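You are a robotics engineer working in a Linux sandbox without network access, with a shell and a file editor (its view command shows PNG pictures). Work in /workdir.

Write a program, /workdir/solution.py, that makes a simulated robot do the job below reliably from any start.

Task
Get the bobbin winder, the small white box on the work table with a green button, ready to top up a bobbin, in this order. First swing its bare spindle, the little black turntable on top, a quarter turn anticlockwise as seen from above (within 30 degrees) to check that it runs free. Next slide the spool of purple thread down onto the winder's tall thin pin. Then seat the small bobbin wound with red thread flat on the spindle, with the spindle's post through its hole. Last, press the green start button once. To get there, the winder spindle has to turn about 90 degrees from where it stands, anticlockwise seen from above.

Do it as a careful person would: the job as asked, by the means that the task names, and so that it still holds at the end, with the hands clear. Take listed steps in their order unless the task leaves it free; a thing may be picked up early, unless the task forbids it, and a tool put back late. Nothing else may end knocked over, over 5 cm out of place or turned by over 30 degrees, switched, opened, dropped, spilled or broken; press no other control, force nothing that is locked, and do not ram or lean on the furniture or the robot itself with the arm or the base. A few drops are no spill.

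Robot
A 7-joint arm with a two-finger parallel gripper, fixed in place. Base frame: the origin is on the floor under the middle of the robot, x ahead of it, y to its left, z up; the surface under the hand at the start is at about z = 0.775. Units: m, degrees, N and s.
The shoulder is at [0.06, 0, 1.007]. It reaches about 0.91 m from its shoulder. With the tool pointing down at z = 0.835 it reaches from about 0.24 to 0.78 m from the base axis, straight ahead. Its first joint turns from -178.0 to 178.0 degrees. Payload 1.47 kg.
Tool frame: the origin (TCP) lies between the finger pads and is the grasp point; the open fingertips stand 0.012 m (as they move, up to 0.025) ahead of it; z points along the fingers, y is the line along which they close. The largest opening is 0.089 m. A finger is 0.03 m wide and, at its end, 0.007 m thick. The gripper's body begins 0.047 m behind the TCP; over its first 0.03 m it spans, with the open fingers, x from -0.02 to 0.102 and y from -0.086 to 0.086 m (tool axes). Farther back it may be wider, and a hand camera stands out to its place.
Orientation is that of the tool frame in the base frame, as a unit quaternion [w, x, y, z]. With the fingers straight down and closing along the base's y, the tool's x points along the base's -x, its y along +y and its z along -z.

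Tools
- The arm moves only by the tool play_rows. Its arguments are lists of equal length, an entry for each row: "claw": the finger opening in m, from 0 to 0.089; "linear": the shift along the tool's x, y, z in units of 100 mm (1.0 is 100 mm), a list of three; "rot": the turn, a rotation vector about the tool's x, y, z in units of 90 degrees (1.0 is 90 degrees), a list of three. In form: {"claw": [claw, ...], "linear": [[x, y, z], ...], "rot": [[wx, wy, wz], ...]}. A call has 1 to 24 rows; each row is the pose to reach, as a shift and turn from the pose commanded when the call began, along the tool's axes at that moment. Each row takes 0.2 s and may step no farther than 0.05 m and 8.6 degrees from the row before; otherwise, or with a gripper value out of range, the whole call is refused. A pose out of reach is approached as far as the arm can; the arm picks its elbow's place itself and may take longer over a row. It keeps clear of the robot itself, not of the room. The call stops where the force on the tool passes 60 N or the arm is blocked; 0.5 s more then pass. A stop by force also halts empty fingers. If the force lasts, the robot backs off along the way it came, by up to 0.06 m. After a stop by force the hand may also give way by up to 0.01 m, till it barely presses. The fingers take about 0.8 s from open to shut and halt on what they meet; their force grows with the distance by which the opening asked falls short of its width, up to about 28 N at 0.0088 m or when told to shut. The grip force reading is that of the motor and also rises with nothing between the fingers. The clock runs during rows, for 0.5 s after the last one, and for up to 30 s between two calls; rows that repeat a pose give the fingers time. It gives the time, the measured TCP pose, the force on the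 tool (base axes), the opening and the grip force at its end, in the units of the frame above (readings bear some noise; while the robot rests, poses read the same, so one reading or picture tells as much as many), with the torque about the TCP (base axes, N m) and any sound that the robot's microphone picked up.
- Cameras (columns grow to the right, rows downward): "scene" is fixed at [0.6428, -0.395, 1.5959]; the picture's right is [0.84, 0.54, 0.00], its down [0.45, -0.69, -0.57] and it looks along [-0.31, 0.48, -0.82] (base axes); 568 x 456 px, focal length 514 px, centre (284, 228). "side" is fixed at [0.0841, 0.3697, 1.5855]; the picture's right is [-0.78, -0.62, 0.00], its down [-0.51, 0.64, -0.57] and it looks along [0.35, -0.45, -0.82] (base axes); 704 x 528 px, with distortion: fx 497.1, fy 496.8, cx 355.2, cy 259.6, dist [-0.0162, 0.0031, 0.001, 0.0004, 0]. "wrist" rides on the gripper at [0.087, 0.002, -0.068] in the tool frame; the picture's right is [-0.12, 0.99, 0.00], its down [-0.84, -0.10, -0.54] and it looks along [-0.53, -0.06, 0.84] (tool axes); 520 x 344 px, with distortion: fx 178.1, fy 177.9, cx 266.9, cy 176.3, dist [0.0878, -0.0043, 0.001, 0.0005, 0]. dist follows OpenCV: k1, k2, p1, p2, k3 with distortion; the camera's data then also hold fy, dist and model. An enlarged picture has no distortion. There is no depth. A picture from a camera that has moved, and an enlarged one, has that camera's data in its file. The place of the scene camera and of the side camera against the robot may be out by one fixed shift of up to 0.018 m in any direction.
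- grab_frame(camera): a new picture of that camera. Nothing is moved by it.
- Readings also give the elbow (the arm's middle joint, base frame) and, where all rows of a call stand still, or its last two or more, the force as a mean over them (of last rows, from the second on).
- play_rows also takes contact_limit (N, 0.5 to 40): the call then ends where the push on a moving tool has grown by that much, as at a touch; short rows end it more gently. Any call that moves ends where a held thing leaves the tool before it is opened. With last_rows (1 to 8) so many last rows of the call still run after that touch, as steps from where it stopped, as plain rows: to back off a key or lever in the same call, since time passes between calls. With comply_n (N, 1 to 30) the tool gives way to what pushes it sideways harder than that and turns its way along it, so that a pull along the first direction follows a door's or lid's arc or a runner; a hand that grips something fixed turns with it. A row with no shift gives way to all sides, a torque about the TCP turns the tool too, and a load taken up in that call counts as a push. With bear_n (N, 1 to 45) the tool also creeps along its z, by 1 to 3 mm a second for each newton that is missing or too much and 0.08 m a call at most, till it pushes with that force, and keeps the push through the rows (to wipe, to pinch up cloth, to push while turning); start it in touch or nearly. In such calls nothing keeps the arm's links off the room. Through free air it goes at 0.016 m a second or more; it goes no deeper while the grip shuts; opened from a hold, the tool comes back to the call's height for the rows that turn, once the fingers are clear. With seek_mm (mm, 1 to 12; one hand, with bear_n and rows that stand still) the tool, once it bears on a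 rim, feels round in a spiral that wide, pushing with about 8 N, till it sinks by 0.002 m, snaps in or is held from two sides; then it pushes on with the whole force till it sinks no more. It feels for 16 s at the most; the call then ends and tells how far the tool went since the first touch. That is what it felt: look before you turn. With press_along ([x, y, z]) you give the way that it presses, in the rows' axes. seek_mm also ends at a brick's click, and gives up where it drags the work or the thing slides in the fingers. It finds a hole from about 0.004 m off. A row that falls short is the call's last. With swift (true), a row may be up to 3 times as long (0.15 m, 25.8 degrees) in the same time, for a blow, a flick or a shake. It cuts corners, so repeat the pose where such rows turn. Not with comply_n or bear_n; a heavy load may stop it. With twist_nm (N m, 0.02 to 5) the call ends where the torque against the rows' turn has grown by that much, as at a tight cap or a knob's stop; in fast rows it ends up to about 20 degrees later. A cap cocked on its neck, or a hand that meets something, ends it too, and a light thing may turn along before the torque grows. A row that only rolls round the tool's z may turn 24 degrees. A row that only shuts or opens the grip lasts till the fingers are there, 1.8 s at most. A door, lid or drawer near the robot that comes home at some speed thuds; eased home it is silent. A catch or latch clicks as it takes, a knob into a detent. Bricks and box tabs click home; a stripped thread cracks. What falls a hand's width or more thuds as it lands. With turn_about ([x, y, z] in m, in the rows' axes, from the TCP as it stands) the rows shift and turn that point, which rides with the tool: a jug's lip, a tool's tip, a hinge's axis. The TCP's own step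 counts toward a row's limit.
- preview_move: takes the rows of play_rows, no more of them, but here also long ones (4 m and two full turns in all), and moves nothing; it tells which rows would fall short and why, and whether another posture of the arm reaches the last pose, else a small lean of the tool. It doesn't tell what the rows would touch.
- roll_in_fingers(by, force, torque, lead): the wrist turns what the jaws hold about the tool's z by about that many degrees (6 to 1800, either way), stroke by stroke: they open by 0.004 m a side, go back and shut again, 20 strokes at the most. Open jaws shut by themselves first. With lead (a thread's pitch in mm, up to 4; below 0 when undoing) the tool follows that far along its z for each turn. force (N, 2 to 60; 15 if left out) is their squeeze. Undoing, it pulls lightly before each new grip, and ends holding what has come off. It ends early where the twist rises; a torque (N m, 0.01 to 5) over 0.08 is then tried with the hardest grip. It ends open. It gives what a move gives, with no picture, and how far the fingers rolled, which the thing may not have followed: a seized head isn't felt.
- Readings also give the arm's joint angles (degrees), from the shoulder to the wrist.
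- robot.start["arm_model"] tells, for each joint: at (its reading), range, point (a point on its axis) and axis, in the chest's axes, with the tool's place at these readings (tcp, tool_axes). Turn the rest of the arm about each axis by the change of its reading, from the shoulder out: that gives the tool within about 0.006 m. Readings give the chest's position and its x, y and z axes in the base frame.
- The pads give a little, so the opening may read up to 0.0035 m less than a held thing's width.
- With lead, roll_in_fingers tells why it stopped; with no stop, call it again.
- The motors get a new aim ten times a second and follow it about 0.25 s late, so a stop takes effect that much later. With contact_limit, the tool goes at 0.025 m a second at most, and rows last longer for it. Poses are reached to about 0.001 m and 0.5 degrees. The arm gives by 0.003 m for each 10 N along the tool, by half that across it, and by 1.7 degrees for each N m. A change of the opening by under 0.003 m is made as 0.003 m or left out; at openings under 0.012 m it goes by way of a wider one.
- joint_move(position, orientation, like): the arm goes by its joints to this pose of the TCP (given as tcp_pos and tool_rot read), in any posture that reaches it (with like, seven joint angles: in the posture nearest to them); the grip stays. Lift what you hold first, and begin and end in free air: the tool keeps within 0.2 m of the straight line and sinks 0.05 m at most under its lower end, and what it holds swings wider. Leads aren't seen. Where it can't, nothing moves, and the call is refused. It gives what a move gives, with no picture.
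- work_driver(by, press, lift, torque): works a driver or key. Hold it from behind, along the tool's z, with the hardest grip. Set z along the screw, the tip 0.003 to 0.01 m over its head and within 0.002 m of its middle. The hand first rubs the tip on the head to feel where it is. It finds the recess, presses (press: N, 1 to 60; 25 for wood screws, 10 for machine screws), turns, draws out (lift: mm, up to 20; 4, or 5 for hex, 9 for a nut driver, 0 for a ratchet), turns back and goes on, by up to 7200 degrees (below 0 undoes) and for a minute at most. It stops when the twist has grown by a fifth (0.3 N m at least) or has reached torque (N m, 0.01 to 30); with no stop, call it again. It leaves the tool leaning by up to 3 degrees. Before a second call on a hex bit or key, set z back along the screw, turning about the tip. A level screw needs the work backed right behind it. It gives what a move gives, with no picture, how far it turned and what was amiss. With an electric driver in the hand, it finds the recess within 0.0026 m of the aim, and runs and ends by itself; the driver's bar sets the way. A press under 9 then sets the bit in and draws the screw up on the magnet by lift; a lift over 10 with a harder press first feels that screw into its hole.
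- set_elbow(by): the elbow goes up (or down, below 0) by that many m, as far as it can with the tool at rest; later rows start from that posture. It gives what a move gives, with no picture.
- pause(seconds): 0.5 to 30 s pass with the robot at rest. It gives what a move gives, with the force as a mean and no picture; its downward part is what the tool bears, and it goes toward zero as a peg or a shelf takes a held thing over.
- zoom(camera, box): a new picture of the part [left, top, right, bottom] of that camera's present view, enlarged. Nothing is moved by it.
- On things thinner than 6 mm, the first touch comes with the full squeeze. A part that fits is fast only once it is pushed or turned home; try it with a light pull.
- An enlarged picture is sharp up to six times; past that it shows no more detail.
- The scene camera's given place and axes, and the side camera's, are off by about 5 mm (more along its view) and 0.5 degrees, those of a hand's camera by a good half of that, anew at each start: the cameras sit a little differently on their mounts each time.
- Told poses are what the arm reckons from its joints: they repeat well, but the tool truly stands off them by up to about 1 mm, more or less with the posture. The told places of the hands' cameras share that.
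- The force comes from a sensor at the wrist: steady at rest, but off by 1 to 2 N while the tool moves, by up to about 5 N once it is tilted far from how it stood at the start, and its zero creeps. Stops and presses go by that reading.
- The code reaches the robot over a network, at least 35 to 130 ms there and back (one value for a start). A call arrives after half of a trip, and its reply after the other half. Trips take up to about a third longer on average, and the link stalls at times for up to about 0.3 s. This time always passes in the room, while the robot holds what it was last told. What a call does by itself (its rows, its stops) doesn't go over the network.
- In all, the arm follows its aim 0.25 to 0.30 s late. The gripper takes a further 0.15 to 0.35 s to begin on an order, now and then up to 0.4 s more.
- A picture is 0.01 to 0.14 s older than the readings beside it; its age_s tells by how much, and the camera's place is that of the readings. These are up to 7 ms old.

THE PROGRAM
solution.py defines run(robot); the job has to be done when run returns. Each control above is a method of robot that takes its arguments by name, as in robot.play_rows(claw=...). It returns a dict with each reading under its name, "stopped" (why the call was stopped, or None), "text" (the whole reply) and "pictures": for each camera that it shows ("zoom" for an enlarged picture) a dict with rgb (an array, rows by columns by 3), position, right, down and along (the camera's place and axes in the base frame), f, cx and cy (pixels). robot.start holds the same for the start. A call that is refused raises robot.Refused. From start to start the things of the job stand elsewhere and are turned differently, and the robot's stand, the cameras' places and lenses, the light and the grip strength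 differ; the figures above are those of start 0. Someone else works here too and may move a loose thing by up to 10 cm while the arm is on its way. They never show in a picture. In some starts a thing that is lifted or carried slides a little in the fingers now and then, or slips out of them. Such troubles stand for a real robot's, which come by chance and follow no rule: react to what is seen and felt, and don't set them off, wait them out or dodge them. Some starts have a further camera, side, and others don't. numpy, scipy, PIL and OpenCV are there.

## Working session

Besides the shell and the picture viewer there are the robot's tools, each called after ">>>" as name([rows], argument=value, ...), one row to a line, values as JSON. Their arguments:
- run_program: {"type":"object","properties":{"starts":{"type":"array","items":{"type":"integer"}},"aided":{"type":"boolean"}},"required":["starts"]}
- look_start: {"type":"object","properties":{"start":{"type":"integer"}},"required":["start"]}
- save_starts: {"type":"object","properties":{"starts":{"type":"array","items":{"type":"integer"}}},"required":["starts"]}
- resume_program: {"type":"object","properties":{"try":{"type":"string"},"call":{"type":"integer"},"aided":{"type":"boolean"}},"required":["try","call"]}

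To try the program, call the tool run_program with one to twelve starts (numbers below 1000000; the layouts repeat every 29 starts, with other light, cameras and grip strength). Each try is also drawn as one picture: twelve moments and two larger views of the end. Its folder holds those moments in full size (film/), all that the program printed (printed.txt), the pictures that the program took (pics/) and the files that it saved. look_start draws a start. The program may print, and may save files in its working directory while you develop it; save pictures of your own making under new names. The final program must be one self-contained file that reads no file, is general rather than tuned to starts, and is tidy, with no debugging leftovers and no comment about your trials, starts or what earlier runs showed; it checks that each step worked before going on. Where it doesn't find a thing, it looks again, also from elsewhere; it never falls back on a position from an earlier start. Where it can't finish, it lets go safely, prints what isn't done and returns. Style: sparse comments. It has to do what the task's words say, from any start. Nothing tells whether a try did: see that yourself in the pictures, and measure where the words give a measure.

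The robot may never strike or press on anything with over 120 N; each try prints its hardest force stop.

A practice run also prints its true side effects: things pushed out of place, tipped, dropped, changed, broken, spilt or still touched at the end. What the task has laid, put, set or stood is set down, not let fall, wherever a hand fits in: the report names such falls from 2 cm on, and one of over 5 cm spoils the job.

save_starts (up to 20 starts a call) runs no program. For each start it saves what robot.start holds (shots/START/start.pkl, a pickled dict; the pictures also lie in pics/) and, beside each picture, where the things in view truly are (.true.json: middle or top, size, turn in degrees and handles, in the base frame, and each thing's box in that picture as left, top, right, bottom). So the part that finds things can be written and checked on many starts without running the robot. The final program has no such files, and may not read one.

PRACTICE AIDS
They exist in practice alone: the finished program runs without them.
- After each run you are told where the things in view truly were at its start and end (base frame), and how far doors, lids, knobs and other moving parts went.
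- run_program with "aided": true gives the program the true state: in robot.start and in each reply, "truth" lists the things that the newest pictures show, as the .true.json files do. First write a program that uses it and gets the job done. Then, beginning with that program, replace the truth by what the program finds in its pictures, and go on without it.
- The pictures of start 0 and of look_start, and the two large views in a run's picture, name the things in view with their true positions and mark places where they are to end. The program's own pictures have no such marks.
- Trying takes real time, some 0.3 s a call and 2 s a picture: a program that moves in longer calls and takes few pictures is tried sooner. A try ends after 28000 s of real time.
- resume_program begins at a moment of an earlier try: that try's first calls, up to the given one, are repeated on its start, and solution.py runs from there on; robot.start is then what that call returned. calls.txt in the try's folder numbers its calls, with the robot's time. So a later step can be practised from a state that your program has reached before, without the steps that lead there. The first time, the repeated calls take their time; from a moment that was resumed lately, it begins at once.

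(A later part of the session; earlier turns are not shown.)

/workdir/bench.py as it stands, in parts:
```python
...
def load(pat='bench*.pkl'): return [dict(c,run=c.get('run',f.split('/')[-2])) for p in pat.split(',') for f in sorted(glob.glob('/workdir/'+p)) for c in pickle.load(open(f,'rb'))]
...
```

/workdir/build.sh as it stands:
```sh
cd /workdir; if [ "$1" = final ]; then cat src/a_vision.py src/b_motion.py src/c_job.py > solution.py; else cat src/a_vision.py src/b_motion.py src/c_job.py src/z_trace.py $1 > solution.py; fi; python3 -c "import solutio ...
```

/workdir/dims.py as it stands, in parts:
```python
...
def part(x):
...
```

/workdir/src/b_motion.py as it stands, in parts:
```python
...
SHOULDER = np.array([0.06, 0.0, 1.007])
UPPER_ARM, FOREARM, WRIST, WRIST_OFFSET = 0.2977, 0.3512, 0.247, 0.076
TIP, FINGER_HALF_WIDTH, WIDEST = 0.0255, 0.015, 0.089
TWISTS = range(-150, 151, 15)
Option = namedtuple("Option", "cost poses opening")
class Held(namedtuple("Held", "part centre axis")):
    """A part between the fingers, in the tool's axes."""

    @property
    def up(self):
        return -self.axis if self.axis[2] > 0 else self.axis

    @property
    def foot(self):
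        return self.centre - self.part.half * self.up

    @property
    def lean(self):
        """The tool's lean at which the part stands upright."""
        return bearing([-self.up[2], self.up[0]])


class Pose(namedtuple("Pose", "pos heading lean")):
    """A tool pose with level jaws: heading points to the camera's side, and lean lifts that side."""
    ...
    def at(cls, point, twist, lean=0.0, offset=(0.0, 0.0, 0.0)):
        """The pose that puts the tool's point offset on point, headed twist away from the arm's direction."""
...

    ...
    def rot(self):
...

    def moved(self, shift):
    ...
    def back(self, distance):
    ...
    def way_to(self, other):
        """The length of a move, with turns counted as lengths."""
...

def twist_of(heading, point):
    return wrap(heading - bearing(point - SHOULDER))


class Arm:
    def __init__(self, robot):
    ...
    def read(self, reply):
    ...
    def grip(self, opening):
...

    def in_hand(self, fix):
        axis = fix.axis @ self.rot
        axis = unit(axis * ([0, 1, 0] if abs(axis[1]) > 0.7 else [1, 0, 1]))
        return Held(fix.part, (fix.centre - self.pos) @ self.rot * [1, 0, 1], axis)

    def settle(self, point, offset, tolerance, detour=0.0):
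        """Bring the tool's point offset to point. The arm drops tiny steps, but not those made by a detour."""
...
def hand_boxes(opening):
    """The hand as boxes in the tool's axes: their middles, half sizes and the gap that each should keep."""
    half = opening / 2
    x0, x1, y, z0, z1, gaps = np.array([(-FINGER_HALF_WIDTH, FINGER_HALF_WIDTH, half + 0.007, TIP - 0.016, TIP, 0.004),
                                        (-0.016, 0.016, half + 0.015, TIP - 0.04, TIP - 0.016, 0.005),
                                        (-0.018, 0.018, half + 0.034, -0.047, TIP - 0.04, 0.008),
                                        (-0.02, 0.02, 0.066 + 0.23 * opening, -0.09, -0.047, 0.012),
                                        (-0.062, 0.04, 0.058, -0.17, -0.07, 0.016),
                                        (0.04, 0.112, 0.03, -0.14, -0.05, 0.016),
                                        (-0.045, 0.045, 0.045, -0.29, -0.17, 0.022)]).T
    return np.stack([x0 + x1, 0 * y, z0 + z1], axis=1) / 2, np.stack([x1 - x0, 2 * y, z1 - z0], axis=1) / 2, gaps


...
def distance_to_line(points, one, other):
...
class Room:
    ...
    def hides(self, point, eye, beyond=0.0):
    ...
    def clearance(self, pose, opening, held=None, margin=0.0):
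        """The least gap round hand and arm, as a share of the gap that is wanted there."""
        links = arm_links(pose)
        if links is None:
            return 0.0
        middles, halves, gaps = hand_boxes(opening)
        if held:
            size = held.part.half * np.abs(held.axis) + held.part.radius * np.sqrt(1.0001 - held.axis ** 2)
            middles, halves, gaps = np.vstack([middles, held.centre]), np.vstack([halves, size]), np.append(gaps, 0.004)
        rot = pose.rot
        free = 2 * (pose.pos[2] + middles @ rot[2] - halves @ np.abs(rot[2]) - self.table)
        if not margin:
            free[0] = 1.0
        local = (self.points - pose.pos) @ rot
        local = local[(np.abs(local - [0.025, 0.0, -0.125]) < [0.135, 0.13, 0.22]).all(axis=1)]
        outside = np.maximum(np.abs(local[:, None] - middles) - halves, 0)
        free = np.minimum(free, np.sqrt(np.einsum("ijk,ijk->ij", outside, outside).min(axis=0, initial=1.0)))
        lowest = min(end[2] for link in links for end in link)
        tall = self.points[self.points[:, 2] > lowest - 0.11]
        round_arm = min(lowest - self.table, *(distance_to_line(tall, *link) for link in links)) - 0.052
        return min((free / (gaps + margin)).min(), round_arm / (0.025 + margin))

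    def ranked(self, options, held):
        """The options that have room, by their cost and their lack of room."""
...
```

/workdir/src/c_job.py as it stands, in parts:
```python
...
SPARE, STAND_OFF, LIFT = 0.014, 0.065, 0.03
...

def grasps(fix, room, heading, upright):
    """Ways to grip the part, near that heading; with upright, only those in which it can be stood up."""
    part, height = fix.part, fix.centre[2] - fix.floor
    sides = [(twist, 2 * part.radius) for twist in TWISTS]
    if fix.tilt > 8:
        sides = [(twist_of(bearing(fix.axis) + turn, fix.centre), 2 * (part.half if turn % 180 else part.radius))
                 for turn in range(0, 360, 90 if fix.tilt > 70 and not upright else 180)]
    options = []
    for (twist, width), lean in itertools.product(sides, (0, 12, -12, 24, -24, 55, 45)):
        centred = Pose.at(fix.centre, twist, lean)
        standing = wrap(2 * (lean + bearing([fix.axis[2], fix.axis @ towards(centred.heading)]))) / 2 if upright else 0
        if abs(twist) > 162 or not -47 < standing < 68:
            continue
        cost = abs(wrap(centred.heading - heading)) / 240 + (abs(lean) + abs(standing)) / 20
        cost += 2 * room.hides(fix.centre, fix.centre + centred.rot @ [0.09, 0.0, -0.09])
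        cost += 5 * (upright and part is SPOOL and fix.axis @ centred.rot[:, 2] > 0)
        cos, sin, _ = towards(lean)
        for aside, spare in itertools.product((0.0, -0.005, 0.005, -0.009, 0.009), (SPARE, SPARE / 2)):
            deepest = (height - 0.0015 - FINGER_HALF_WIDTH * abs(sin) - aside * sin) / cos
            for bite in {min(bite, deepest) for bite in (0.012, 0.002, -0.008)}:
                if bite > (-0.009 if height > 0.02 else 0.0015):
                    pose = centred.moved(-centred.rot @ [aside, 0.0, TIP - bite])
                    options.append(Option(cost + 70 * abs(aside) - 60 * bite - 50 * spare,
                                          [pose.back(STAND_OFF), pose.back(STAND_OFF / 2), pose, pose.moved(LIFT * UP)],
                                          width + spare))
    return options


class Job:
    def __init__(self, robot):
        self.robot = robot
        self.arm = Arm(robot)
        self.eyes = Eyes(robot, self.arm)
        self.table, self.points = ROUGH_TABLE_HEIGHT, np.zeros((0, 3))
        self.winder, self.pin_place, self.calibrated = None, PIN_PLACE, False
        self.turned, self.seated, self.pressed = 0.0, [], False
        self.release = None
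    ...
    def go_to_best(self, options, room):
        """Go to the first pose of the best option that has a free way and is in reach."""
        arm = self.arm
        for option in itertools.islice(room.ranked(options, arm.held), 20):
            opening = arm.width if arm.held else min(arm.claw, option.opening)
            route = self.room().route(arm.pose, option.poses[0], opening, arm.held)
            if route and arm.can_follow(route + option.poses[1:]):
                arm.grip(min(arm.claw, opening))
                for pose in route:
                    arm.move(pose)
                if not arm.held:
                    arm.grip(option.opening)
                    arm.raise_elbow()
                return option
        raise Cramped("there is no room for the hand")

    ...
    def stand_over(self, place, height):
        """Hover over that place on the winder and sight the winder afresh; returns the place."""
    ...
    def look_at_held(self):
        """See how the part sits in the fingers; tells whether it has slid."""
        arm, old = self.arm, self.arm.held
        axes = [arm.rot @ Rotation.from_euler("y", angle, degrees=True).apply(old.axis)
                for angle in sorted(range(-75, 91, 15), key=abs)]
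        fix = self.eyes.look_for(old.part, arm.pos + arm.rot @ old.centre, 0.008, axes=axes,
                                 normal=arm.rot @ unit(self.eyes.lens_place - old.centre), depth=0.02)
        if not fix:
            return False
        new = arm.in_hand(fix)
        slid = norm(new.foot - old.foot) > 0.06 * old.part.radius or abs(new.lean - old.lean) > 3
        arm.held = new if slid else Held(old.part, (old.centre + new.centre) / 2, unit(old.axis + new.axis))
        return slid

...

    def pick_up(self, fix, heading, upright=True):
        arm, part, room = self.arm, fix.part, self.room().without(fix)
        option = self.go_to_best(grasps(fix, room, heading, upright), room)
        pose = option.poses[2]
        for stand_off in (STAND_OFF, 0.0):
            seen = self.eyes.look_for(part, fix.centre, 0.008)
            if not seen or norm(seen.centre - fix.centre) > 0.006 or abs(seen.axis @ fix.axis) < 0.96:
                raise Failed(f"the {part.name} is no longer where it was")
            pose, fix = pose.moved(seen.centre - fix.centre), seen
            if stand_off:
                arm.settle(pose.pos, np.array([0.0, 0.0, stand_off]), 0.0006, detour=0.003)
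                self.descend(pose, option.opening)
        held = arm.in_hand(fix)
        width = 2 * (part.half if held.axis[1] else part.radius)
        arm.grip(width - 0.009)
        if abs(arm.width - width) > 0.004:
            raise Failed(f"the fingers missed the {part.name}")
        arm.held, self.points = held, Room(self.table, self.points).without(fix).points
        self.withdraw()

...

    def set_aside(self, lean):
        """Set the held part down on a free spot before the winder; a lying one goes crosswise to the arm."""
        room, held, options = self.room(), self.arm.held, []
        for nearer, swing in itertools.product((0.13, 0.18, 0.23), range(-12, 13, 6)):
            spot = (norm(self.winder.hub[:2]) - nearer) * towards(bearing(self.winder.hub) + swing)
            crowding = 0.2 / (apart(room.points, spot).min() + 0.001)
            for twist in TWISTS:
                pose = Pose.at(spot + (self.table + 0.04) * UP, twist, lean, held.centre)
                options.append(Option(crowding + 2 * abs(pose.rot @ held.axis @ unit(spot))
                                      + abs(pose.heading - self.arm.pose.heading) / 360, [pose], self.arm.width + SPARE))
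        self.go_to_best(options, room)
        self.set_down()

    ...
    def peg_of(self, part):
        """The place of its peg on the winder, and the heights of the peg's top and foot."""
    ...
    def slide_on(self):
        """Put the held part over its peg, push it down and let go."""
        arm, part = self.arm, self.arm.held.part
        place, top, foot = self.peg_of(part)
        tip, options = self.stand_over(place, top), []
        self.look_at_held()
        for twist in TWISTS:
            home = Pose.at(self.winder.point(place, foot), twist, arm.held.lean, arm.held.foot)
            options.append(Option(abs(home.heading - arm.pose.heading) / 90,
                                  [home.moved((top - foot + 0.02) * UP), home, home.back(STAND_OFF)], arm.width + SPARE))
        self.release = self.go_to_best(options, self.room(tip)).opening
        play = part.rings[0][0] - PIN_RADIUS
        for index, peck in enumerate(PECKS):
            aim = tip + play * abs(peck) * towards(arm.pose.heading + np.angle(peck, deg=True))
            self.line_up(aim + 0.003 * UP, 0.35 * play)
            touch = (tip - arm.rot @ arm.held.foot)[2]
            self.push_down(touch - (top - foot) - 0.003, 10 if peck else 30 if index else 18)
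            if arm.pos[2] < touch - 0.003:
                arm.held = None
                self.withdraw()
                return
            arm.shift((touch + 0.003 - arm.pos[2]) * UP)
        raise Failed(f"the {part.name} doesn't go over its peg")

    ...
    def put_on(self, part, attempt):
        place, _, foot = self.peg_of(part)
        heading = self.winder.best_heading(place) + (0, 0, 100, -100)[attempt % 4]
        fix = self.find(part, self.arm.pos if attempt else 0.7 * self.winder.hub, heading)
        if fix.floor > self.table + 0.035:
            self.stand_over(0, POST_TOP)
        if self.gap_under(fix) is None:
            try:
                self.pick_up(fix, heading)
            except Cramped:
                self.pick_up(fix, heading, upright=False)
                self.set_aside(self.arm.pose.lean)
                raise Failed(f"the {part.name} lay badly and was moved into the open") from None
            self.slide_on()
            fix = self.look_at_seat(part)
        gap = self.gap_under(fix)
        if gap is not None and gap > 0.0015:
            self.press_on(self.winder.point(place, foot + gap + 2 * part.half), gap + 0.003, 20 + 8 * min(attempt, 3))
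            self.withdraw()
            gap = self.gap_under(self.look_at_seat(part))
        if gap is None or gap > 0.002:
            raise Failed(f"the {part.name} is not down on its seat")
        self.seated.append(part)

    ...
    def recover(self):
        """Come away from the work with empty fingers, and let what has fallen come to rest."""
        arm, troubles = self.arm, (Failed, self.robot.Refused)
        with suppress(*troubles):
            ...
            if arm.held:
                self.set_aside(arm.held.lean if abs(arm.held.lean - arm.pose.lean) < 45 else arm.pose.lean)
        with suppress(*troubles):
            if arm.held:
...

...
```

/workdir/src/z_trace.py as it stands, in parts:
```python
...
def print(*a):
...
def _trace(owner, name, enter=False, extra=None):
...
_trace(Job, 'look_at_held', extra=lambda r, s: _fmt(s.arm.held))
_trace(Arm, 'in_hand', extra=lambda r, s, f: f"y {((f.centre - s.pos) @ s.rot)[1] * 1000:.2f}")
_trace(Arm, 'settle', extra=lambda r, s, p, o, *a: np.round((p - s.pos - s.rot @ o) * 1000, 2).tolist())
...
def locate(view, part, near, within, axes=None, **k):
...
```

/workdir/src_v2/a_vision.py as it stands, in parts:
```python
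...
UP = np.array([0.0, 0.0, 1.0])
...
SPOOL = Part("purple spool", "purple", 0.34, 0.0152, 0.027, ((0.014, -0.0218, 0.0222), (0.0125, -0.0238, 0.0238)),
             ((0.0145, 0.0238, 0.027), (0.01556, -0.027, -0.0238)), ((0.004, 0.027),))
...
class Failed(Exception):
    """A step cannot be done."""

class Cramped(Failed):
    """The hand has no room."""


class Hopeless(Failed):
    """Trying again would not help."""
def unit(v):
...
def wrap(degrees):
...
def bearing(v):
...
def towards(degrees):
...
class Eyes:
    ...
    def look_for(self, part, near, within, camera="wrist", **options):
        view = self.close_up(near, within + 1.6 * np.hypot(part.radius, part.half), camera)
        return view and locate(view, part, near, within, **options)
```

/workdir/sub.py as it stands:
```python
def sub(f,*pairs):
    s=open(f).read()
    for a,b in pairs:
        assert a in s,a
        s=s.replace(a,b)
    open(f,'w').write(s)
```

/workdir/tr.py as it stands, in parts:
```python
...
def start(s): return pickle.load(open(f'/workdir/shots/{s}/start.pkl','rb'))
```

View /workdir/runs/015_start0/hand.png

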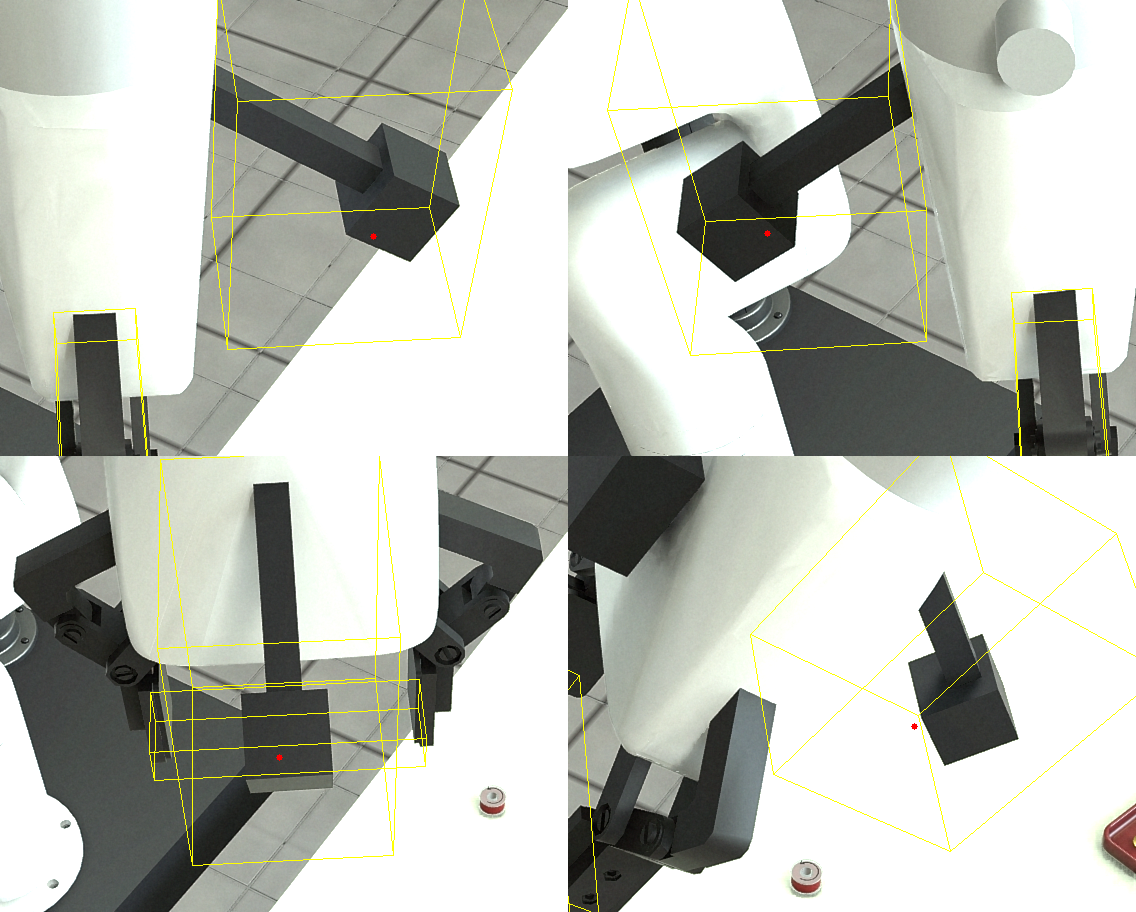

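```bash
cd /workdir && python3 - <<'E'
import pickle,glob,numpy as np
from scipy.spatial.transform import Rotation as R
np.set_printoptions(suppress=True,precision=1,linewidth=200)
out=[]
for f in sorted(glob.glob('shots/*/start.pkl')):
    s=pickle.load(open(f,'rb')); r=R.from_quat(np.roll(s['tool_rot'],-1)).as_matrix(); w=s['pictures']['wrist']
    out.append(np.r_[(np.array(w['position'])-s['tcp_pos'])@r*1000, np.array(w['along'])@r*100,w['f'],len(s['pictures'])])
out=np.array(out); print(len(out)); print(out.min(0)); print(out.max(0)); print((out[:,-1]==2).sum())
print([f.split('/')[1] for f,o in zip(sorted(glob.glob('shots/*/start.pkl')),out) if o[-1]==2])
E
```

```text
35
[ 82.9  -5.5 -69.6 -57.8  -7.   81.4 164.7   3. ]
[ 94.    5.8 -62.6 -45.8   6.5  88.9 223.4   3. ]
0
[]
```

```bash
cd /workdir && python3 - <<'E'
from sub import sub
sub('src/a_vision.py',
('''class Cramped(Failed):
    """The hand has no room."""


''',''),
('''        return view and locate(view, part, near, within, **options)
''','''        return view and locate(view, part, near, within, **options)

    def look_again(self, part, centre, axes):
        """Find a part that should be just there, about along one of the axes."""
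        sight = self.arm.pos + self.arm.rot @ self.lens_place - centre
        return self.look_for(part, centre, 0.008, axes=axes, normal=unit(sight), depth=0.02)
'''))
sub('src/b_motion.py',
('''    """A part between the fingers, in the tool's axes."""

''','''    """A part between the fingers, in the tool's axes."""

    @classmethod
    def of(cls, fix, tool):
        axis = fix.axis @ tool.rot
        axis = unit(axis * ([0, 1, 0] if abs(axis[1]) > 0.7 else [1, 0, 1]))
        return cls(fix.part, (fix.centre - tool.pos) @ tool.rot * [1, 0, 1], axis)

    @property
    def width(self):
        return 2 * (self.part.half if self.axis[1] else self.part.radius)

'''),
('''        return bearing([-self.up[2], self.up[0]])

''','''        return 90.0 if self.axis[1] else bearing([-self.up[2], self.up[0]])

    @property
    def can_stand(self):
        return -42 < self.lean < 62

    @property
    def overhang(self):
        """How far the fingertips reach below the upright part."""
        return (self.foot - TIP * UP) @ self.up + FINGER_HALF_WIDTH * abs(self.up[0])

'''),
('''    def in_hand(self, fix):
        axis = fix.axis @ self.rot
        axis = unit(axis * ([0, 1, 0] if abs(axis[1]) > 0.7 else [1, 0, 1]))
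        return Held(fix.part, (fix.centre - self.pos) @ self.rot * [1, 0, 1], axis)

''',''),
('''                                        (0.04, 0.112, 0.03, -0.14, -0.05, 0.016),
''','''                                        (0.07, 0.104, 0.02, -0.08, -0.057, 0.018),
                                        (0.04, 0.115, 0.02, -0.14, -0.07, 0.018),
'''),
('''        tall = self.points[self.points[:, 2] > lowest - 0.11]
        round_arm = min(lowest - self.table, *(distance_to_line(tall, *link) for link in links)) - 0.052
''','''        tall = self.points[self.points[:, 2] > lowest - 0.12]
        sway = 0.02 * rot[2, 2] ** 2
        round_arm = min(lowest - self.table, *(distance_to_line(tall, *link) - sway for link in links)) - ARM_RADIUS
'''),
('UPPER_ARM, FOREARM, WRIST, WRIST_OFFSET = 0.2977, 0.3512, 0.247, 0.076','UPPER_ARM, FOREARM, WRIST, WRIST_OFFSET, ARM_RADIUS = 0.2977, 0.3512, 0.247, 0.076, 0.052'))
s=open('src/c_job.py').read()
a=s.index('def grasps('); b=s.index('class Job:')
s=s[:a]+'''def grasps(fix, room, heading, attempt):
    """Ways to grip the part near that heading; best are those that take it straight onto its peg, right way up."""
    height, twists, options = fix.centre[2] - fix.floor, TWISTS, []
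    if fix.tilt > 8:
        twists = [wrap(bearing(fix.axis) + turn - bearing(fix.centre - SHOULDER))
                  for turn in range(0, 360, 90 if fix.tilt > 70 else 180)]
    for twist, lean in itertools.product([twist for twist in twists if abs(twist) < 162], LEANS):
        centred = Pose.at(fix.centre, twist, lean)
        held = Held.of(fix, centred)
        upside_down = fix.part is SPOOL and held.axis[2] > 0
        cost = abs(held.lean) / 20 + 6 * upside_down if held.can_stand else 7 + attempt
        cost += abs(wrap(centred.heading - heading)) / 240 + abs(lean) / 20
        cost += 2 * room.hides(fix.centre, fix.centre + centred.rot @ [0.09, 0.0, -0.09])
        cos, sin, _ = towards(lean)
        for aside in (0.0, -0.005, 0.005, -0.009, 0.009):
            deepest = (height - 0.0015 - FINGER_HALF_WIDTH * abs(sin) - aside * sin) / cos
            for bite in {min(bite, deepest) for bite in (0.012, 0.002, -0.008)}:
                if bite > (-0.009 if height > 0.02 else 0.0015):
                    held = held._replace(centre=np.array([aside, 0.0, TIP - bite]))
                    pose = centred.moved(-centred.rot @ held.centre)
                    poses = [pose.back(STAND_OFF), pose.back(STAND_OFF / 2), pose, pose.moved(LIFT * UP)]
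                    options += [Option(cost + 70 * abs(aside) - 60 * bite - 50 * spare + (held.overhang > -0.001),
                                       poses, held.width + spare) for spare in (SPARE, SPARE / 2)]
    return options


'''+s[b:]
open('src/c_job.py','w').write(s)
sub('src/b_motion.py',('''def twist_of(heading, point):
    return wrap(heading - bearing(point - SHOULDER))


''',''))
sub('src/c_job.py',
('PECKS =','LEANS = (0, 12, -12, 24, -24, -35, 55)\nPECKS ='),
('''        arm = self.arm
        for option in itertools.islice(room.ranked(options, arm.held), 20):
''','''        arm, barred = self.arm, []
        for option in itertools.takewhile(lambda _: len(barred) < 20, room.ranked(options, arm.held)):
            if any(option.poses[0].way_to(pose) < 0.035 for pose in barred):
                continue
'''),
('''                return option
        raise Cramped("there is no room for the hand")''','''                return option
            barred.append(option.poses[0])
        raise Failed("there is no room for the hand")'''),
('''        fix = self.eyes.look_for(old.part, arm.pos + arm.rot @ old.centre, 0.008, axes=axes,
                                 normal=arm.rot @ unit(self.eyes.lens_place - old.centre), depth=0.02)
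''','''        fix = self.eyes.look_again(old.part, arm.pos + arm.rot @ old.centre, axes)
'''),
('new = arm.in_hand(fix)','new = Held.of(fix, arm)'),
('def pick_up(self, fix, heading, upright=True):','def pick_up(self, fix, heading, attempt):'),
('grasps(fix, room, heading, upright), room)','grasps(fix, room, heading, attempt), room)'),
('seen = self.eyes.look_for(part, fix.centre, 0.008)','seen = self.eyes.look_again(part, fix.centre, [fix.axis, -fix.axis] * 2)'),
('''        held = arm.in_hand(fix)
        width = 2 * (part.half if held.axis[1] else part.radius)
        arm.grip(width - 0.009)
        if abs(arm.width - width) > 0.004:''','''        held = Held.of(fix, arm)
        arm.grip(held.width - 0.009)
        if abs(arm.width - held.width) > 0.004:'''),
('''    def set_aside(self, lean):
        """Set the held part down on a free spot before the winder; a lying one goes crosswise to the arm."""
        room, held, options = self.room(), self.arm.held, []
''','''    def set_aside(self):
        """Set the held part down on a free spot before the winder: upright, or else lying crosswise to the arm."""
        room, held, options = self.room(), self.arm.held, []
        leans = [(held.lean - np.copysign(90, held.lean), 12)] + [(held.lean, 0)] * bool(held.can_stand)
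'''),
('''            for twist in TWISTS:
                pose = Pose.at(spot + (self.table + 0.04) * UP, twist, lean, held.centre)
                options.append(Option(crowding + 2 * abs(pose.rot @ held.axis @ unit(spot))
                                      + abs(pose.heading - self.arm.pose.heading) / 360, [pose], self.arm.width + SPARE))
''','''            for twist, (lean, cost) in itertools.product(TWISTS, leans):
                pose = Pose.at(spot + (self.table + 0.033) * UP, twist, lean, held.centre)
                cost += 2 * abs(pose.rot @ held.axis @ unit(spot)) + abs(pose.heading - self.arm.pose.heading) / 360
                options.append(Option(cost + crowding, [pose.moved(0.015 * UP), pose, pose.back(STAND_OFF)],
                                      held.width + SPARE))
'''),
('''        place, top, foot = self.peg_of(part)
        tip, options = self.stand_over(place, top), []
''','''        place, top, foot = self.peg_of(part)
        if not arm.held.can_stand or arm.held.overhang > 0.006:
            raise Failed(f"the {part.name} lay badly and needs another grip")
        tip, options = self.stand_over(place, top), []
'''),
('''            try:
                self.pick_up(fix, heading)
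            except Cramped:
                self.pick_up(fix, heading, upright=False)
                self.set_aside(self.arm.pose.lean)
                raise Failed(f"the {part.name} lay badly and was moved into the open") from None
''','''            self.pick_up(fix, heading, attempt)
'''))
sub('src/z_trace.py',("_trace(Arm, 'in_hand'","_trace(Arm, 'in_hand_'"))
E
bash build.sh; grep -n "Cramped\|twist_of\|in_hand" src/[abc]*.py
```

```text
1377 solution.py
```

```bash
cd /workdir && python3 - <<'E'
from sub import sub
sub('src/c_job.py',('[fix.axis, -fix.axis] * 2','[fix.axis, -fix.axis]'),
('self.set_aside(arm.held.lean if abs(arm.held.lean - arm.pose.lean) < 45 else arm.pose.lean)','self.set_aside()'))
E
bash build.sh
```

```text
1377 solution.py
```

>>> run_program(starts=[0,11,29,7], aided=true)

```text
start 0: the program ran to its end; ended at 504 s after 294 calls; force stops 0; side effects: none; picture: runs/016_start0/film.png
truly, at the start (base frame, m): winder spindle middle [0.643, -0.044, 0.795], turned to -0.0 degrees (shut 0.0, open 360.0); thread spool middle [0.323, 0.036, 0.775], turned 49.0 degrees; winder spool pin top [0.645, -0.139, 0.793], turned -179.0 degrees; wound bobbin middle [0.346, 0.232, 0.754], turned -96.0 degrees; winder bobbin seat top [0.643, -0.044, 0.795], turned -179.0 degrees; winder start button middle [0.617, -0.09, 0.796], slid to -0.0 (shut 0.0, open 0.003); lid middle [0.364, -0.312, 0.864], turned 135.0 degrees; bead jar middle [0.364, -0.312, 0.822], turned 135.0 degrees; bobbin winder plug middle [0.538, -0.301, 0.813], turned 91.0 degrees; cream hoop middle [0.439, -0.446, 0.784], turned -54.0 degrees; bobbin winder cord middle [0.662, -0.266, 0.79]
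truly, at the end (base frame, m): winder spindle middle [0.642, -0.044, 0.795], turned to 89.8 degrees (shut 0.0, open 360.0); thread spool middle [0.645, -0.139, 0.82], turned 118.0 degrees; winder spool pin top [0.645, -0.139, 0.793], turned -179.0 degrees; wound bobbin middle [0.643, -0.044, 0.801], turned -10.0 degrees; winder bobbin seat top [0.642, -0.044, 0.795], turned -179.0 degrees; winder start button middle [0.617, -0.09, 0.796], slid to -0.0 (shut 0.0, open 0.003); snap press lever middle [0.608, 0.167, 0.977], turned to -0.0 degrees (shut 0.0, open 50.0); press ram middle [0.628, 0.151, 0.87], slid to -0.0 (shut 0.0, open 0.024); lid middle [0.364, -0.312, 0.864], turned 135.0 degrees; thread spool middle [0.546, 0.019, 0.775], turned 40.0 degrees
truly, parts that move: winder spindle turns from 0 (shut) to 360 (open) degrees: -0 at the start, -0 to 90.9 on the way, 89.8 at the end; winder start button slides from 0 (shut) to 3 (open) mm: -0 at the start, -0 to 3 on the way, -0 at the end; snap press lever turns from 0 (shut) to 50 (open) degrees: -0 at the start, -0 to -0 on the way, -0 at the end; press ram slides from 0 (shut) to 24 (open) mm: -0 at the start, -0 to -0 on the way, -0 at the end
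Trying to seat the bobbin: the red bobbin slipped out of the fingers.
The winder is ready and started.
END calls 294 pictures 97

start 11: the program ran to its end; ended at 1003 s after 588 calls; force stops 0; side effects: none; picture: runs/016_start11/film.png
truly, at the start (base frame, m): winder spindle middle [0.554, 0.439, 0.786], turned to -0.0 degrees (shut 0.0, open 360.0); thread spool middle [0.239, 0.576, 0.766], turned -174.0 degrees; winder spool pin top [0.62, 0.371, 0.784], turned -136.0 degrees; wound bobbin middle [0.399, 0.492, 0.745], turned 29.0 degrees; winder bobbin seat top [0.554, 0.439, 0.786], turned -136.0 degrees; winder start button middle [0.566, 0.388, 0.787], slid to -0.0 (shut 0.0, open 0.003); lid middle [0.52, 0.11, 0.855], turned -137.0 degrees; bead jar middle [0.52, 0.11, 0.813], turned -137.0 degrees; bobbin winder plug middle [0.652, 0.18, 0.804], turned 134.0 degrees; cream hoop middle [0.701, -0.01, 0.775], turned -74.0 degrees
truly, at the end (base frame, m): winder spindle middle [0.554, 0.44, 0.786], turned to 92.1 degrees (shut 0.0, open 360.0); thread spool middle [0.62, 0.371, 0.811], turned 118.0 degrees; winder spool pin top [0.62, 0.371, 0.784], turned -136.0 degrees; wound bobbin middle [0.399, 0.492, 0.745], turned 29.0 degrees; winder bobbin seat top [0.554, 0.44, 0.786], turned -136.0 degrees; winder start button middle [0.566, 0.389, 0.787], slid to -0.0 (shut 0.0, open 0.003); snap press lever middle [0.385, 0.571, 0.968], turned to -0.0 degrees (shut 0.0, open 50.0); press ram middle [0.412, 0.573, 0.86], slid to -0.0 (shut 0.0, open 0.024); thread spool middle [0.441, 0.42, 0.766], turned 83.0 degrees
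truly, parts that move: winder spindle turns from 0 (shut) to 360 (open) degrees: -0 at the start, -0 to 92.1 on the way, 92.1 at the end; winder start button slides from 0 (shut) to 3 (open) mm: -0 at the start, -0 to -0 on the way, -0 at the end; snap press lever turns from 0 (shut) to 50 (open) degrees: -0 at the start, -0 to -0 on the way, -0 at the end; press ram slides from 0 (shut) to 24 (open) mm: -0 at the start, -0 to -0 on the way, -0 at the end
Trying to seat the bobbin: there is no room for the hand.
Trying to seat the bobbin: there is no room for the hand.
Trying to seat the bobbin: there is no room for the hand.
Trying to seat the bobbin: there is no room for the hand.
Trying to seat the bobbin: there is no room for the hand.
Trying to seat the bobbin: there is no room for the hand.
Trying to seat the bobbin: there is no room for the hand.
Trying to seat the bobbin: there is no room for the hand.
Trying to seat the bobbin: there is no room for the hand.
Trying to seat the bobbin: there is no room for the hand.
Trying to seat the bobbin: there is no room for the hand.
Trying to seat the bobbin: there is no room for the hand.
Not done: seat the bobbin, press the start button.
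END calls 588 pictures 306

start 29: the program ran to its end; ended at 356 s after 225 calls; force stops 0; side effects: none; picture: runs/016_start29/film.png
truly, at the start (base frame, m): winder spindle middle [0.643, -0.044, 0.795], turned to -0.0 degrees (shut 0.0, open 360.0); thread spool middle [0.323, 0.036, 0.775], turned 49.0 degrees; winder spool pin top [0.645, -0.139, 0.793], turned -179.0 degrees; wound bobbin middle [0.346, 0.232, 0.754], turned -96.0 degrees; winder bobbin seat top [0.643, -0.044, 0.795], turned -179.0 degrees; winder start button middle [0.617, -0.09, 0.796], slid to -0.0 (shut 0.0, open 0.003); snap press lever middle [0.608, 0.167, 0.977], turned to -0.0 degrees (shut 0.0, open 50.0); snap stud middle [0.515, 0.371, 0.755], turned 163.0 degrees; snap stud middle [0.524, 0.403, 0.755], turned 163.0 degrees; stud dish middle [0.535, 0.382, 0.755], turned 163.0 degrees; thread spool middle [0.551, 0.264, 0.775], turned -150.0 degrees; snap stud middle [0.546, 0.362, 0.755], turned 163.0 degrees; snap stud middle [0.556, 0.393, 0.755], turned 163.0 degrees; thread spool middle [0.606, 0.28, 0.775], turned 173.0 degrees; press ram middle [0.628, 0.151, 0.87], slid to -0.0 (shut 0.0, open 0.024); card blank middle [0.565, 0.519, 0.749], turned 177.0 degrees
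truly, at the end (base frame, m): winder spindle middle [0.643, -0.044, 0.795], turned to 92.1 degrees (shut 0.0, open 360.0); thread spool middle [0.645, -0.139, 0.82], turned 129.0 degrees; winder spool pin top [0.645, -0.139, 0.793], turned -179.0 degrees; wound bobbin middle [0.643, -0.044, 0.801], turned -109.0 degrees; winder bobbin seat top [0.643, -0.044, 0.795], turned -179.0 degrees; winder start button middle [0.617, -0.09, 0.796], slid to -0.0 (shut 0.0, open 0.003); snap press lever middle [0.608, 0.167, 0.977], turned to -0.0 degrees (shut 0.0, open 50.0); lid middle [0.364, -0.312, 0.864], turned 135.0 degrees; press ram middle [0.628, 0.151, 0.87], slid to -0.0 (shut 0.0, open 0.024); thread spool middle [0.546, 0.019, 0.775], turned 40.0 degrees
truly, parts that move: winder spindle turns from 0 (shut) to 360 (open) degrees: -0 at the start, -0 to 92.4 on the way, 92.1 at the end; winder start button slides from 0 (shut) to 3 (open) mm: -0 at the start, -0 to 3 on the way, -0 at the end; snap press lever turns from 0 (shut) to 50 (open) degrees: -0 at the start, -0 to -0 on the way, -0 at the end; press ram slides from 0 (shut) to 24 (open) mm: -0 at the start, -0 to -0 on the way, -0 at the end
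The winder is ready and started.
END calls 225 pictures 66

start 7: the program ran to its end; ended at 974 s after 542 calls; force stops 0; side effects: none; picture: runs/016_start7/film.png
truly, at the start (base frame, m): winder spindle middle [0.656, -0.026, 0.785], turned to -0.0 degrees (shut 0.0, open 360.0); thread spool middle [0.294, 0.128, 0.765], turned -144.0 degrees; winder spool pin top [0.664, -0.121, 0.783], turned -175.0 degrees; wound bobbin middle [0.533, -0.039, 0.744], turned 151.0 degrees; winder bobbin seat top [0.656, -0.026, 0.785], turned -175.0 degrees; winder start button middle [0.633, -0.073, 0.785], slid to -0.0 (shut 0.0, open 0.003); lid middle [0.393, -0.301, 0.854], turned 157.0 degrees; bead jar middle [0.393, -0.301, 0.811], turned 157.0 degrees; bobbin winder plug middle [0.567, -0.289, 0.803], turned 95.0 degrees; cream hoop middle [0.444, -0.525, 0.774], turned -121.0 degrees
truly, at the end (base frame, m): winder spindle middle [0.656, -0.026, 0.785], turned to 90.6 degrees (shut 0.0, open 360.0); thread spool middle [0.463, 0.08, 0.753], turned -169.0 degrees; winder spool pin top [0.664, -0.121, 0.783], turned -175.0 degrees; wound bobbin middle [0.533, -0.039, 0.744], turned 151.0 degrees; winder bobbin seat top [0.656, -0.026, 0.785], turned -175.0 degrees; winder start button middle [0.633, -0.073, 0.785], slid to -0.0 (shut 0.0, open 0.003); snap press lever middle [0.609, 0.183, 0.967], turned to -0.0 degrees (shut 0.0, open 50.0); press ram middle [0.63, 0.167, 0.859], slid to -0.0 (shut 0.0, open 0.024)
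truly, parts that move: winder spindle turns from 0 (shut) to 360 (open) degrees: -0 at the start, -0 to 90.6 on the way, 90.6 at the end; winder start button slides from 0 (shut) to 3 (open) mm: -0 at the start, -0 to -0 on the way, -0 at the end; snap press lever turns from 0 (shut) to 50 (open) degrees: -0 at the start, -0 to -0 on the way, -0 at the end; press ram slides from 0 (shut) to 24 (open) mm: -0 at the start, -0 to -0 on the way, -0 at the end
Trying to slide the spool onto the pin: the purple spool slipped out of the fingers.
Trying to slide the spool onto the pin: the purple spool lay badly and needs another grip.
Trying to slide the spool onto the pin: the purple spool lay badly and needs another grip.
Trying to slide the spool onto the pin: the purple spool is no longer where it was.
Trying to slide the spool onto the pin: the purple spool is no longer where it was.
Trying to slide the spool onto the pin: the purple spool is no longer where it was.
Trying to slide the spool onto the pin: the purple spool is no longer where it was.
Trying to slide the spool onto the pin: the purple spool is no longer where it was.
Trying to slide the spool onto the pin: the purple spool is no longer where it was.
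Trying to slide the spool onto the pin: the purple spool is no longer where it was.
Trying to slide the spool onto the pin: the purple spool is no longer where it was.
Trying to slide the spool onto the pin: the purple spool is no longer where it was.
Not done: slide the spool onto the pin, seat the bobbin, press the start button.
END calls 542 pictures 217
```

```bash
cd /workdir && grep "pick_up\|go_to_best list[0-9]\{3\}\|Trying\|!\|0.008\|route.*None" runs/016_start7/trace.txt | sed 's/ \+/ /g; s/Fix(purple /(/' | grep -v dark| cut -c1-190 | sed -n 5,62p; echo; grep -A12 "pick_up Fix(red" runs/016_start11/trace.txt | head -20 | cut -c1-200; grep -A4 "pick_up Fix(red" runs/014_start11/trace.txt | head -20 | cut -c1-200
```

```text
 110 - locate #41 purple [294.5 127.9 764.9] 0.008 = ([294.5 128.1 765.6] tilt 0.2 m0.73 #41 err[0.5 0.1 0.6]) 
 114 ! play_rows stopped in row 12: the held thing left the tool; the commanded pose is now the measured one None [0.3958, 0.0671, 0.8358] [-0.7, 0.0, -0.2]
Trying to slide the spool onto the pin: the purple spool slipped out of the fingers.
 141 - locate #55 purple [341.7 10.3 751.4] 0.008 = ([341.6 10.6 751.6] tilt -90.0 m0.76 #55 err[ 0.6 -0.4 -1.4]) 
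 141 > pick_up ([341.6 10.6 751.6] tilt -90.0 m0.76 #55 err[ 0.6 -0.4 -1.4]) 105.1 1
 145 - go_to_best list384 = Opt(7.68 Pose([341.6 10.6 840.1] h-15 l0.0) w68) clear 1.23 j[ -1 -25 4 164 2 41 16] t235.9 
 146 - locate #56 purple [341.6 10.6 751.6] 0.008 = ([340.5 11.8 752.6] tilt -88.7 m0.56 #56 err[-0.5 0.8 -0.4]) 
 150 - locate #57 purple [340.5 11.8 752.6] 0.008 = ([340.1 11.4 752.5] tilt -90.0 m0.53 #57 err[-0.9 0.4 -0.5]) 
Trying to slide the spool onto the pin: the purple spool lay badly and needs another grip.
 154 - go_to_best list315 = Opt(14.25 Pose([421.1 72.3 809.1] h11 l0.0) w68) clear 3.19 j[ 5 -2 7 149 0 33 0] t249.4 
 155 ! play_rows stopped in row 15: the force on the tool changed by as much as was asked; the commanded pose now lies on the row's line, as far along as the tool got None [0.4215, 0.0717, 0
 184 - locate #71 purple [425.4 73.4 751.3] 0.008 = ([424.9 72.4 752.7] tilt 89.9 m0.63 #71 err[ 0.9 0.4 -0.3]) 
 184 > pick_up ([424.9 72.4 752.7] tilt 89.9 m0.63 #71 err[ 0.9 0.4 -0.3]) 205.1 2
 187 - go_to_best list384 = Opt(8.25 Pose([424. 77.3 831.2] h-79 l0.0) w44) clear 2.34 j[-34 -7 47 148 9 37 84] t311.1 
 188 - locate #72 purple [424.9 72.4 752.7] 0.008 = ([424.4 71.9 753.5] tilt -89.7 m0.75 #72 err[ 0.4 -0.1 0.5]) 
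 192 - locate #73 purple [424.4 71.9 753.5] 0.008 = ([424.2 71.8 753.5] tilt -89.8 m0.68 #73 err[ 0.2 -0.2 0.5]) 
Trying to slide the spool onto the pin: the purple spool lay badly and needs another grip.
 196 - go_to_best list315 = Opt(14.94 Pose([468.8 86.3 799.1] h-79 l0.0) w44) clear 2.01 j[-36 11 47 139 -14 34 101] t323.9 
 197 ! play_rows stopped in row 15: the force on the tool changed by as much as was asked; the commanded pose now lies on the row's line, as far along as the tool got None [0.4694, 0.0864, 0
 226 - locate #87 purple [463.3 80.9 752.9] 0.008 = ([463.6 80.9 753.4] tilt 87.7 m0.63 #87 err[0.6 0.9 0.4]) 
 226 > pick_up ([463.6 80.9 753.4] tilt 87.7 m0.63 #87 err[0.6 0.9 0.4]) 5.111 3
 230 - go_to_best list384 = Opt(3.63 Pose([455.6 127.8 821.4] h100 l-35.0) w44) clear 1.49 j[ 4 16 31 127 -45 65 -36] t387.6 
 231 - locate #88 purple [463.6 80.9 753.4] 0.008 = ([463.3 80.1 753.1] tilt 89.8 m0.68 #88 err[0.3 0.1 0.1]) 
 234 - locate #89 purple [463.3 80.1 753.1] 0.008 = None 
Trying to slide the spool onto the pin: the purple spool is no longer where it was.
 264 - locate #103 purple [463.5 79.6 751.6] 0.008 = ([463.4 80.1 752.7] tilt 89.4 m0.72 #103 err[ 0.4 0.1 -0.3]) 
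 264 > pick_up ([463.4 80.1 752.7] tilt 89.4 m0.72 #103 err[ 0.4 0.1 -0.3]) 105.1 4
 267 - go_to_best list384 = Opt(9.45 Pose([454. 127.3 821.5] h101 l-35.0) w44) clear 1.64 j[ 25 14 8 129 -40 60 -40] t453.2 
 268 - locate #104 purple [463.4 80.1 752.7] 0.008 = ([463.1 80. 753. ] tilt 89.8 m0.69 #104 err[ 0.1 -0. 0. ]) 
 271 - locate #105 purple [463.1 80. 753. ] 0.008 = None 
Trying to slide the spool onto the pin: the purple spool is no longer where it was.
 300 - locate #119 purple [463.8 79.5 751.3] 0.008 = ([463.6 79.9 752.4] tilt 89.4 m0.73 #119 err[ 0.6 -0.1 -0.6]) 
 300 > pick_up ([463.6 79.9 752.4] tilt 89.4 m0.73 #119 err[ 0.6 -0.1 -0.6]) 105.1 5
 303 - go_to_best list384 = Opt(9.45 Pose([454.3 127.1 821.1] h101 l-35.0) w44) clear 1.63 j[ 36 13 -4 130 -38 58 -42] t519.3 
 304 - locate #120 purple [463.6 79.9 752.4] 0.008 = ([463.6 79.9 753. ] tilt 89.7 m0.72 #120 err[ 0.6 -0.1 -0. ]) 
 306 - locate #121 purple [463.6 79.9 753. ] 0.008 = None 
Trying to slide the spool onto the pin: the purple spool is no longer where it was.
 336 - locate #135 purple [464.1 80.1 752.5] 0.008 = ([464.2 80. 751.7] tilt 89.8 m0.62 #135 err[ 1.2 0. -1.3]) 
 336 > pick_up ([464.2 80. 751.7] tilt 89.8 m0.62 #135 err[ 1.2 0. -1.3]) 205.1 6
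 342 - go_to_best list384 = Opt(9.86 Pose([455.1 127.4 820.6] h101 l-35.0) w44) clear 1.58 j[ 8 15 26 128 -45 63 -37] t601.5 
 343 - locate #136 purple [464.2 80. 751.7] 0.008 = ([463.5 79.9 753.1] tilt 89.7 m0.69 #136 err[ 0.5 -0.1 0.1]) 
 346 - locate #137 purple [463.5 79.9 753.1] 0.008 = None 
Trying to slide the spool onto the pin: the purple spool is no longer where it was.
 376 - locate #151 purple [463.3 80.6 752.9] 0.008 = ([463.7 80.7 753.7] tilt 87.5 m0.62 #151 err[0.7 0.7 0.7]) 
 376 > pick_up ([463.7 80.7 753.7] tilt 87.5 m0.62 #151 err[0.7 0.7 0.7]) 5.111 7
 380 - go_to_best list384 = Opt(3.61 Pose([456. 127.6 821.6] h99 l-35.0) w44) clear 1.47 j[ 11 16 23 127 -43 64 -37] t672.7 
 381 - locate #152 purple [463.7 80.7 753.7] 0.008 = ([463.4 80.1 752.8] tilt 89.8 m0.70 #152 err[ 0.4 0.1 -0.2]) 
 384 - locate #153 purple [463.4 80.1 752.8] 0.008 = None 
Trying to slide the spool onto the pin: the purple spool is no longer where it was.
 413 - locate #167 purple [463.8 79.3 751.6] 0.008 = ([463.5 79.9 753.1] tilt 89.4 m0.74 #167 err[ 0.5 -0.1 0.1]) 
 413 > pick_up ([463.5 79.9 753.1] tilt 89.4 m0.74 #167 err[ 0.5 -0.1 0.1]) 105.1 8
 416 - go_to_best list384 = Opt(9.45 Pose([454.2 127.1 821.8] h101 l-35.0) w44) clear 1.64 j[ 43 13 -10 129 -36 57 -44] t738.5 
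 417 - locate #168 purple [463.5 79.9 753.1] 0.008 = ([463.1 79.9 753. ] tilt 89.8 m0.69 #168 err[ 0.1 -0.1 0. ]) 
 420 - locate #169 purple [463.1 79.9 753. ] 0.008 = None 
Trying to slide the spool onto the pin: the purple spool is no longer where it was.
 449 - locate #183 purple [464. 79.4 751.5] 0.008 = ([463.8 79.9 752.8] tilt 89.4 m0.73 #183 err[ 0.8 -0.1 -0.2]) 
 449 > pick_up ([463.8 79.9 752.8] tilt 89.4 m0.73 #183 err[ 0.8 -0.1 -0.2]) 105.1 9
 452 - go_to_best list384 = Opt(9.45 Pose([454.4 127.2 821.6] h101 l-35.0) w44) clear 1.63 j[ 65 16 -33 130 -30 54 -48] t803.5 

 189  > pick_up Fix(red [399.1 492.1 745.5] tilt 0.2 m0.80 #79 err[0.1 0.1 0.5]) -77.22 0
Trying to seat the bobbin: there is no room for the hand.
 189 > recover 
 190 > put_on red 1
 190  > find red [406.4 446.3 872.5] -77.22
 192   - locate #81 red [846.2 -46.8 745.1] 0.02 = None  
 193   - locate #82 red [927.4  -4.7 745.1] 0.02 = None  
 194   - locate #83 red [946.8 -60.  745.1] 0.02 = None  
 196   - locate #85 red [388.  733.2 745.1] 0.02 = None  
 197   - locate #86 red [150.4 901.5 745.1] 0.02 = None  
 198   - locate #87 red [418.4 481.6 745.1] 0.02 = Fix(red [412.8 484.8 748.8] tilt 0.4 m0.71 #87 err[13.8 -7.2  3.8])  
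 198   > survey [412.7 484.8 748.8]
 198     - route Pose([406.4 446.3 872.5] h-79 l-0.3) [Pose([361.  403.  959.2] h-79 l-0.3), Pose([ 315.6  359.7 1195.2] h55 l32.0)] 0.2s
--
 224  > pick_up Fix(red [399.1 492.4 745.5] tilt 0.3 m0.81 #99 err[0.1 0.4 0.5]) -77.22 1
Trying to seat the bobbin: there is no room for the hand.
 224 > recover 
 225 > put_on red 2
 225  > find red [420.5 435.  859. ] 22.78
 227   - locate #101 red [932.9 -19.  745.1] 0.02 = None  
 265  > pick_up Fix(red [399.2 492.3 745.6] tilt 0.2 m0.81 #115 err[0.2 0.3 0.6]) -77.09
 267    . 0.0 [407.9 445.9 872.1] [ 0.1 -0.2 -0.2] 0.0348 
 268   - go_to_best list924 = Opt(-0.18 Pose([400.8 483.4 834.1] h-80 l0.0) w34) clear 0.50 j[ 37  33  22  96 -15  54 144] t454.8 
 269   - locate #116 red [399.2 492.3 745.6] 0.008 = Fix(red [399.  492.4 745.4] tilt 0.2 m0.84 #116 err[0.  0.4 0.4])  
 269   - settle [400.7 483.6 768.9] [ 0.  0. 65.] 0.0006 = None [-0.16, -0.04, 0.47] 
```

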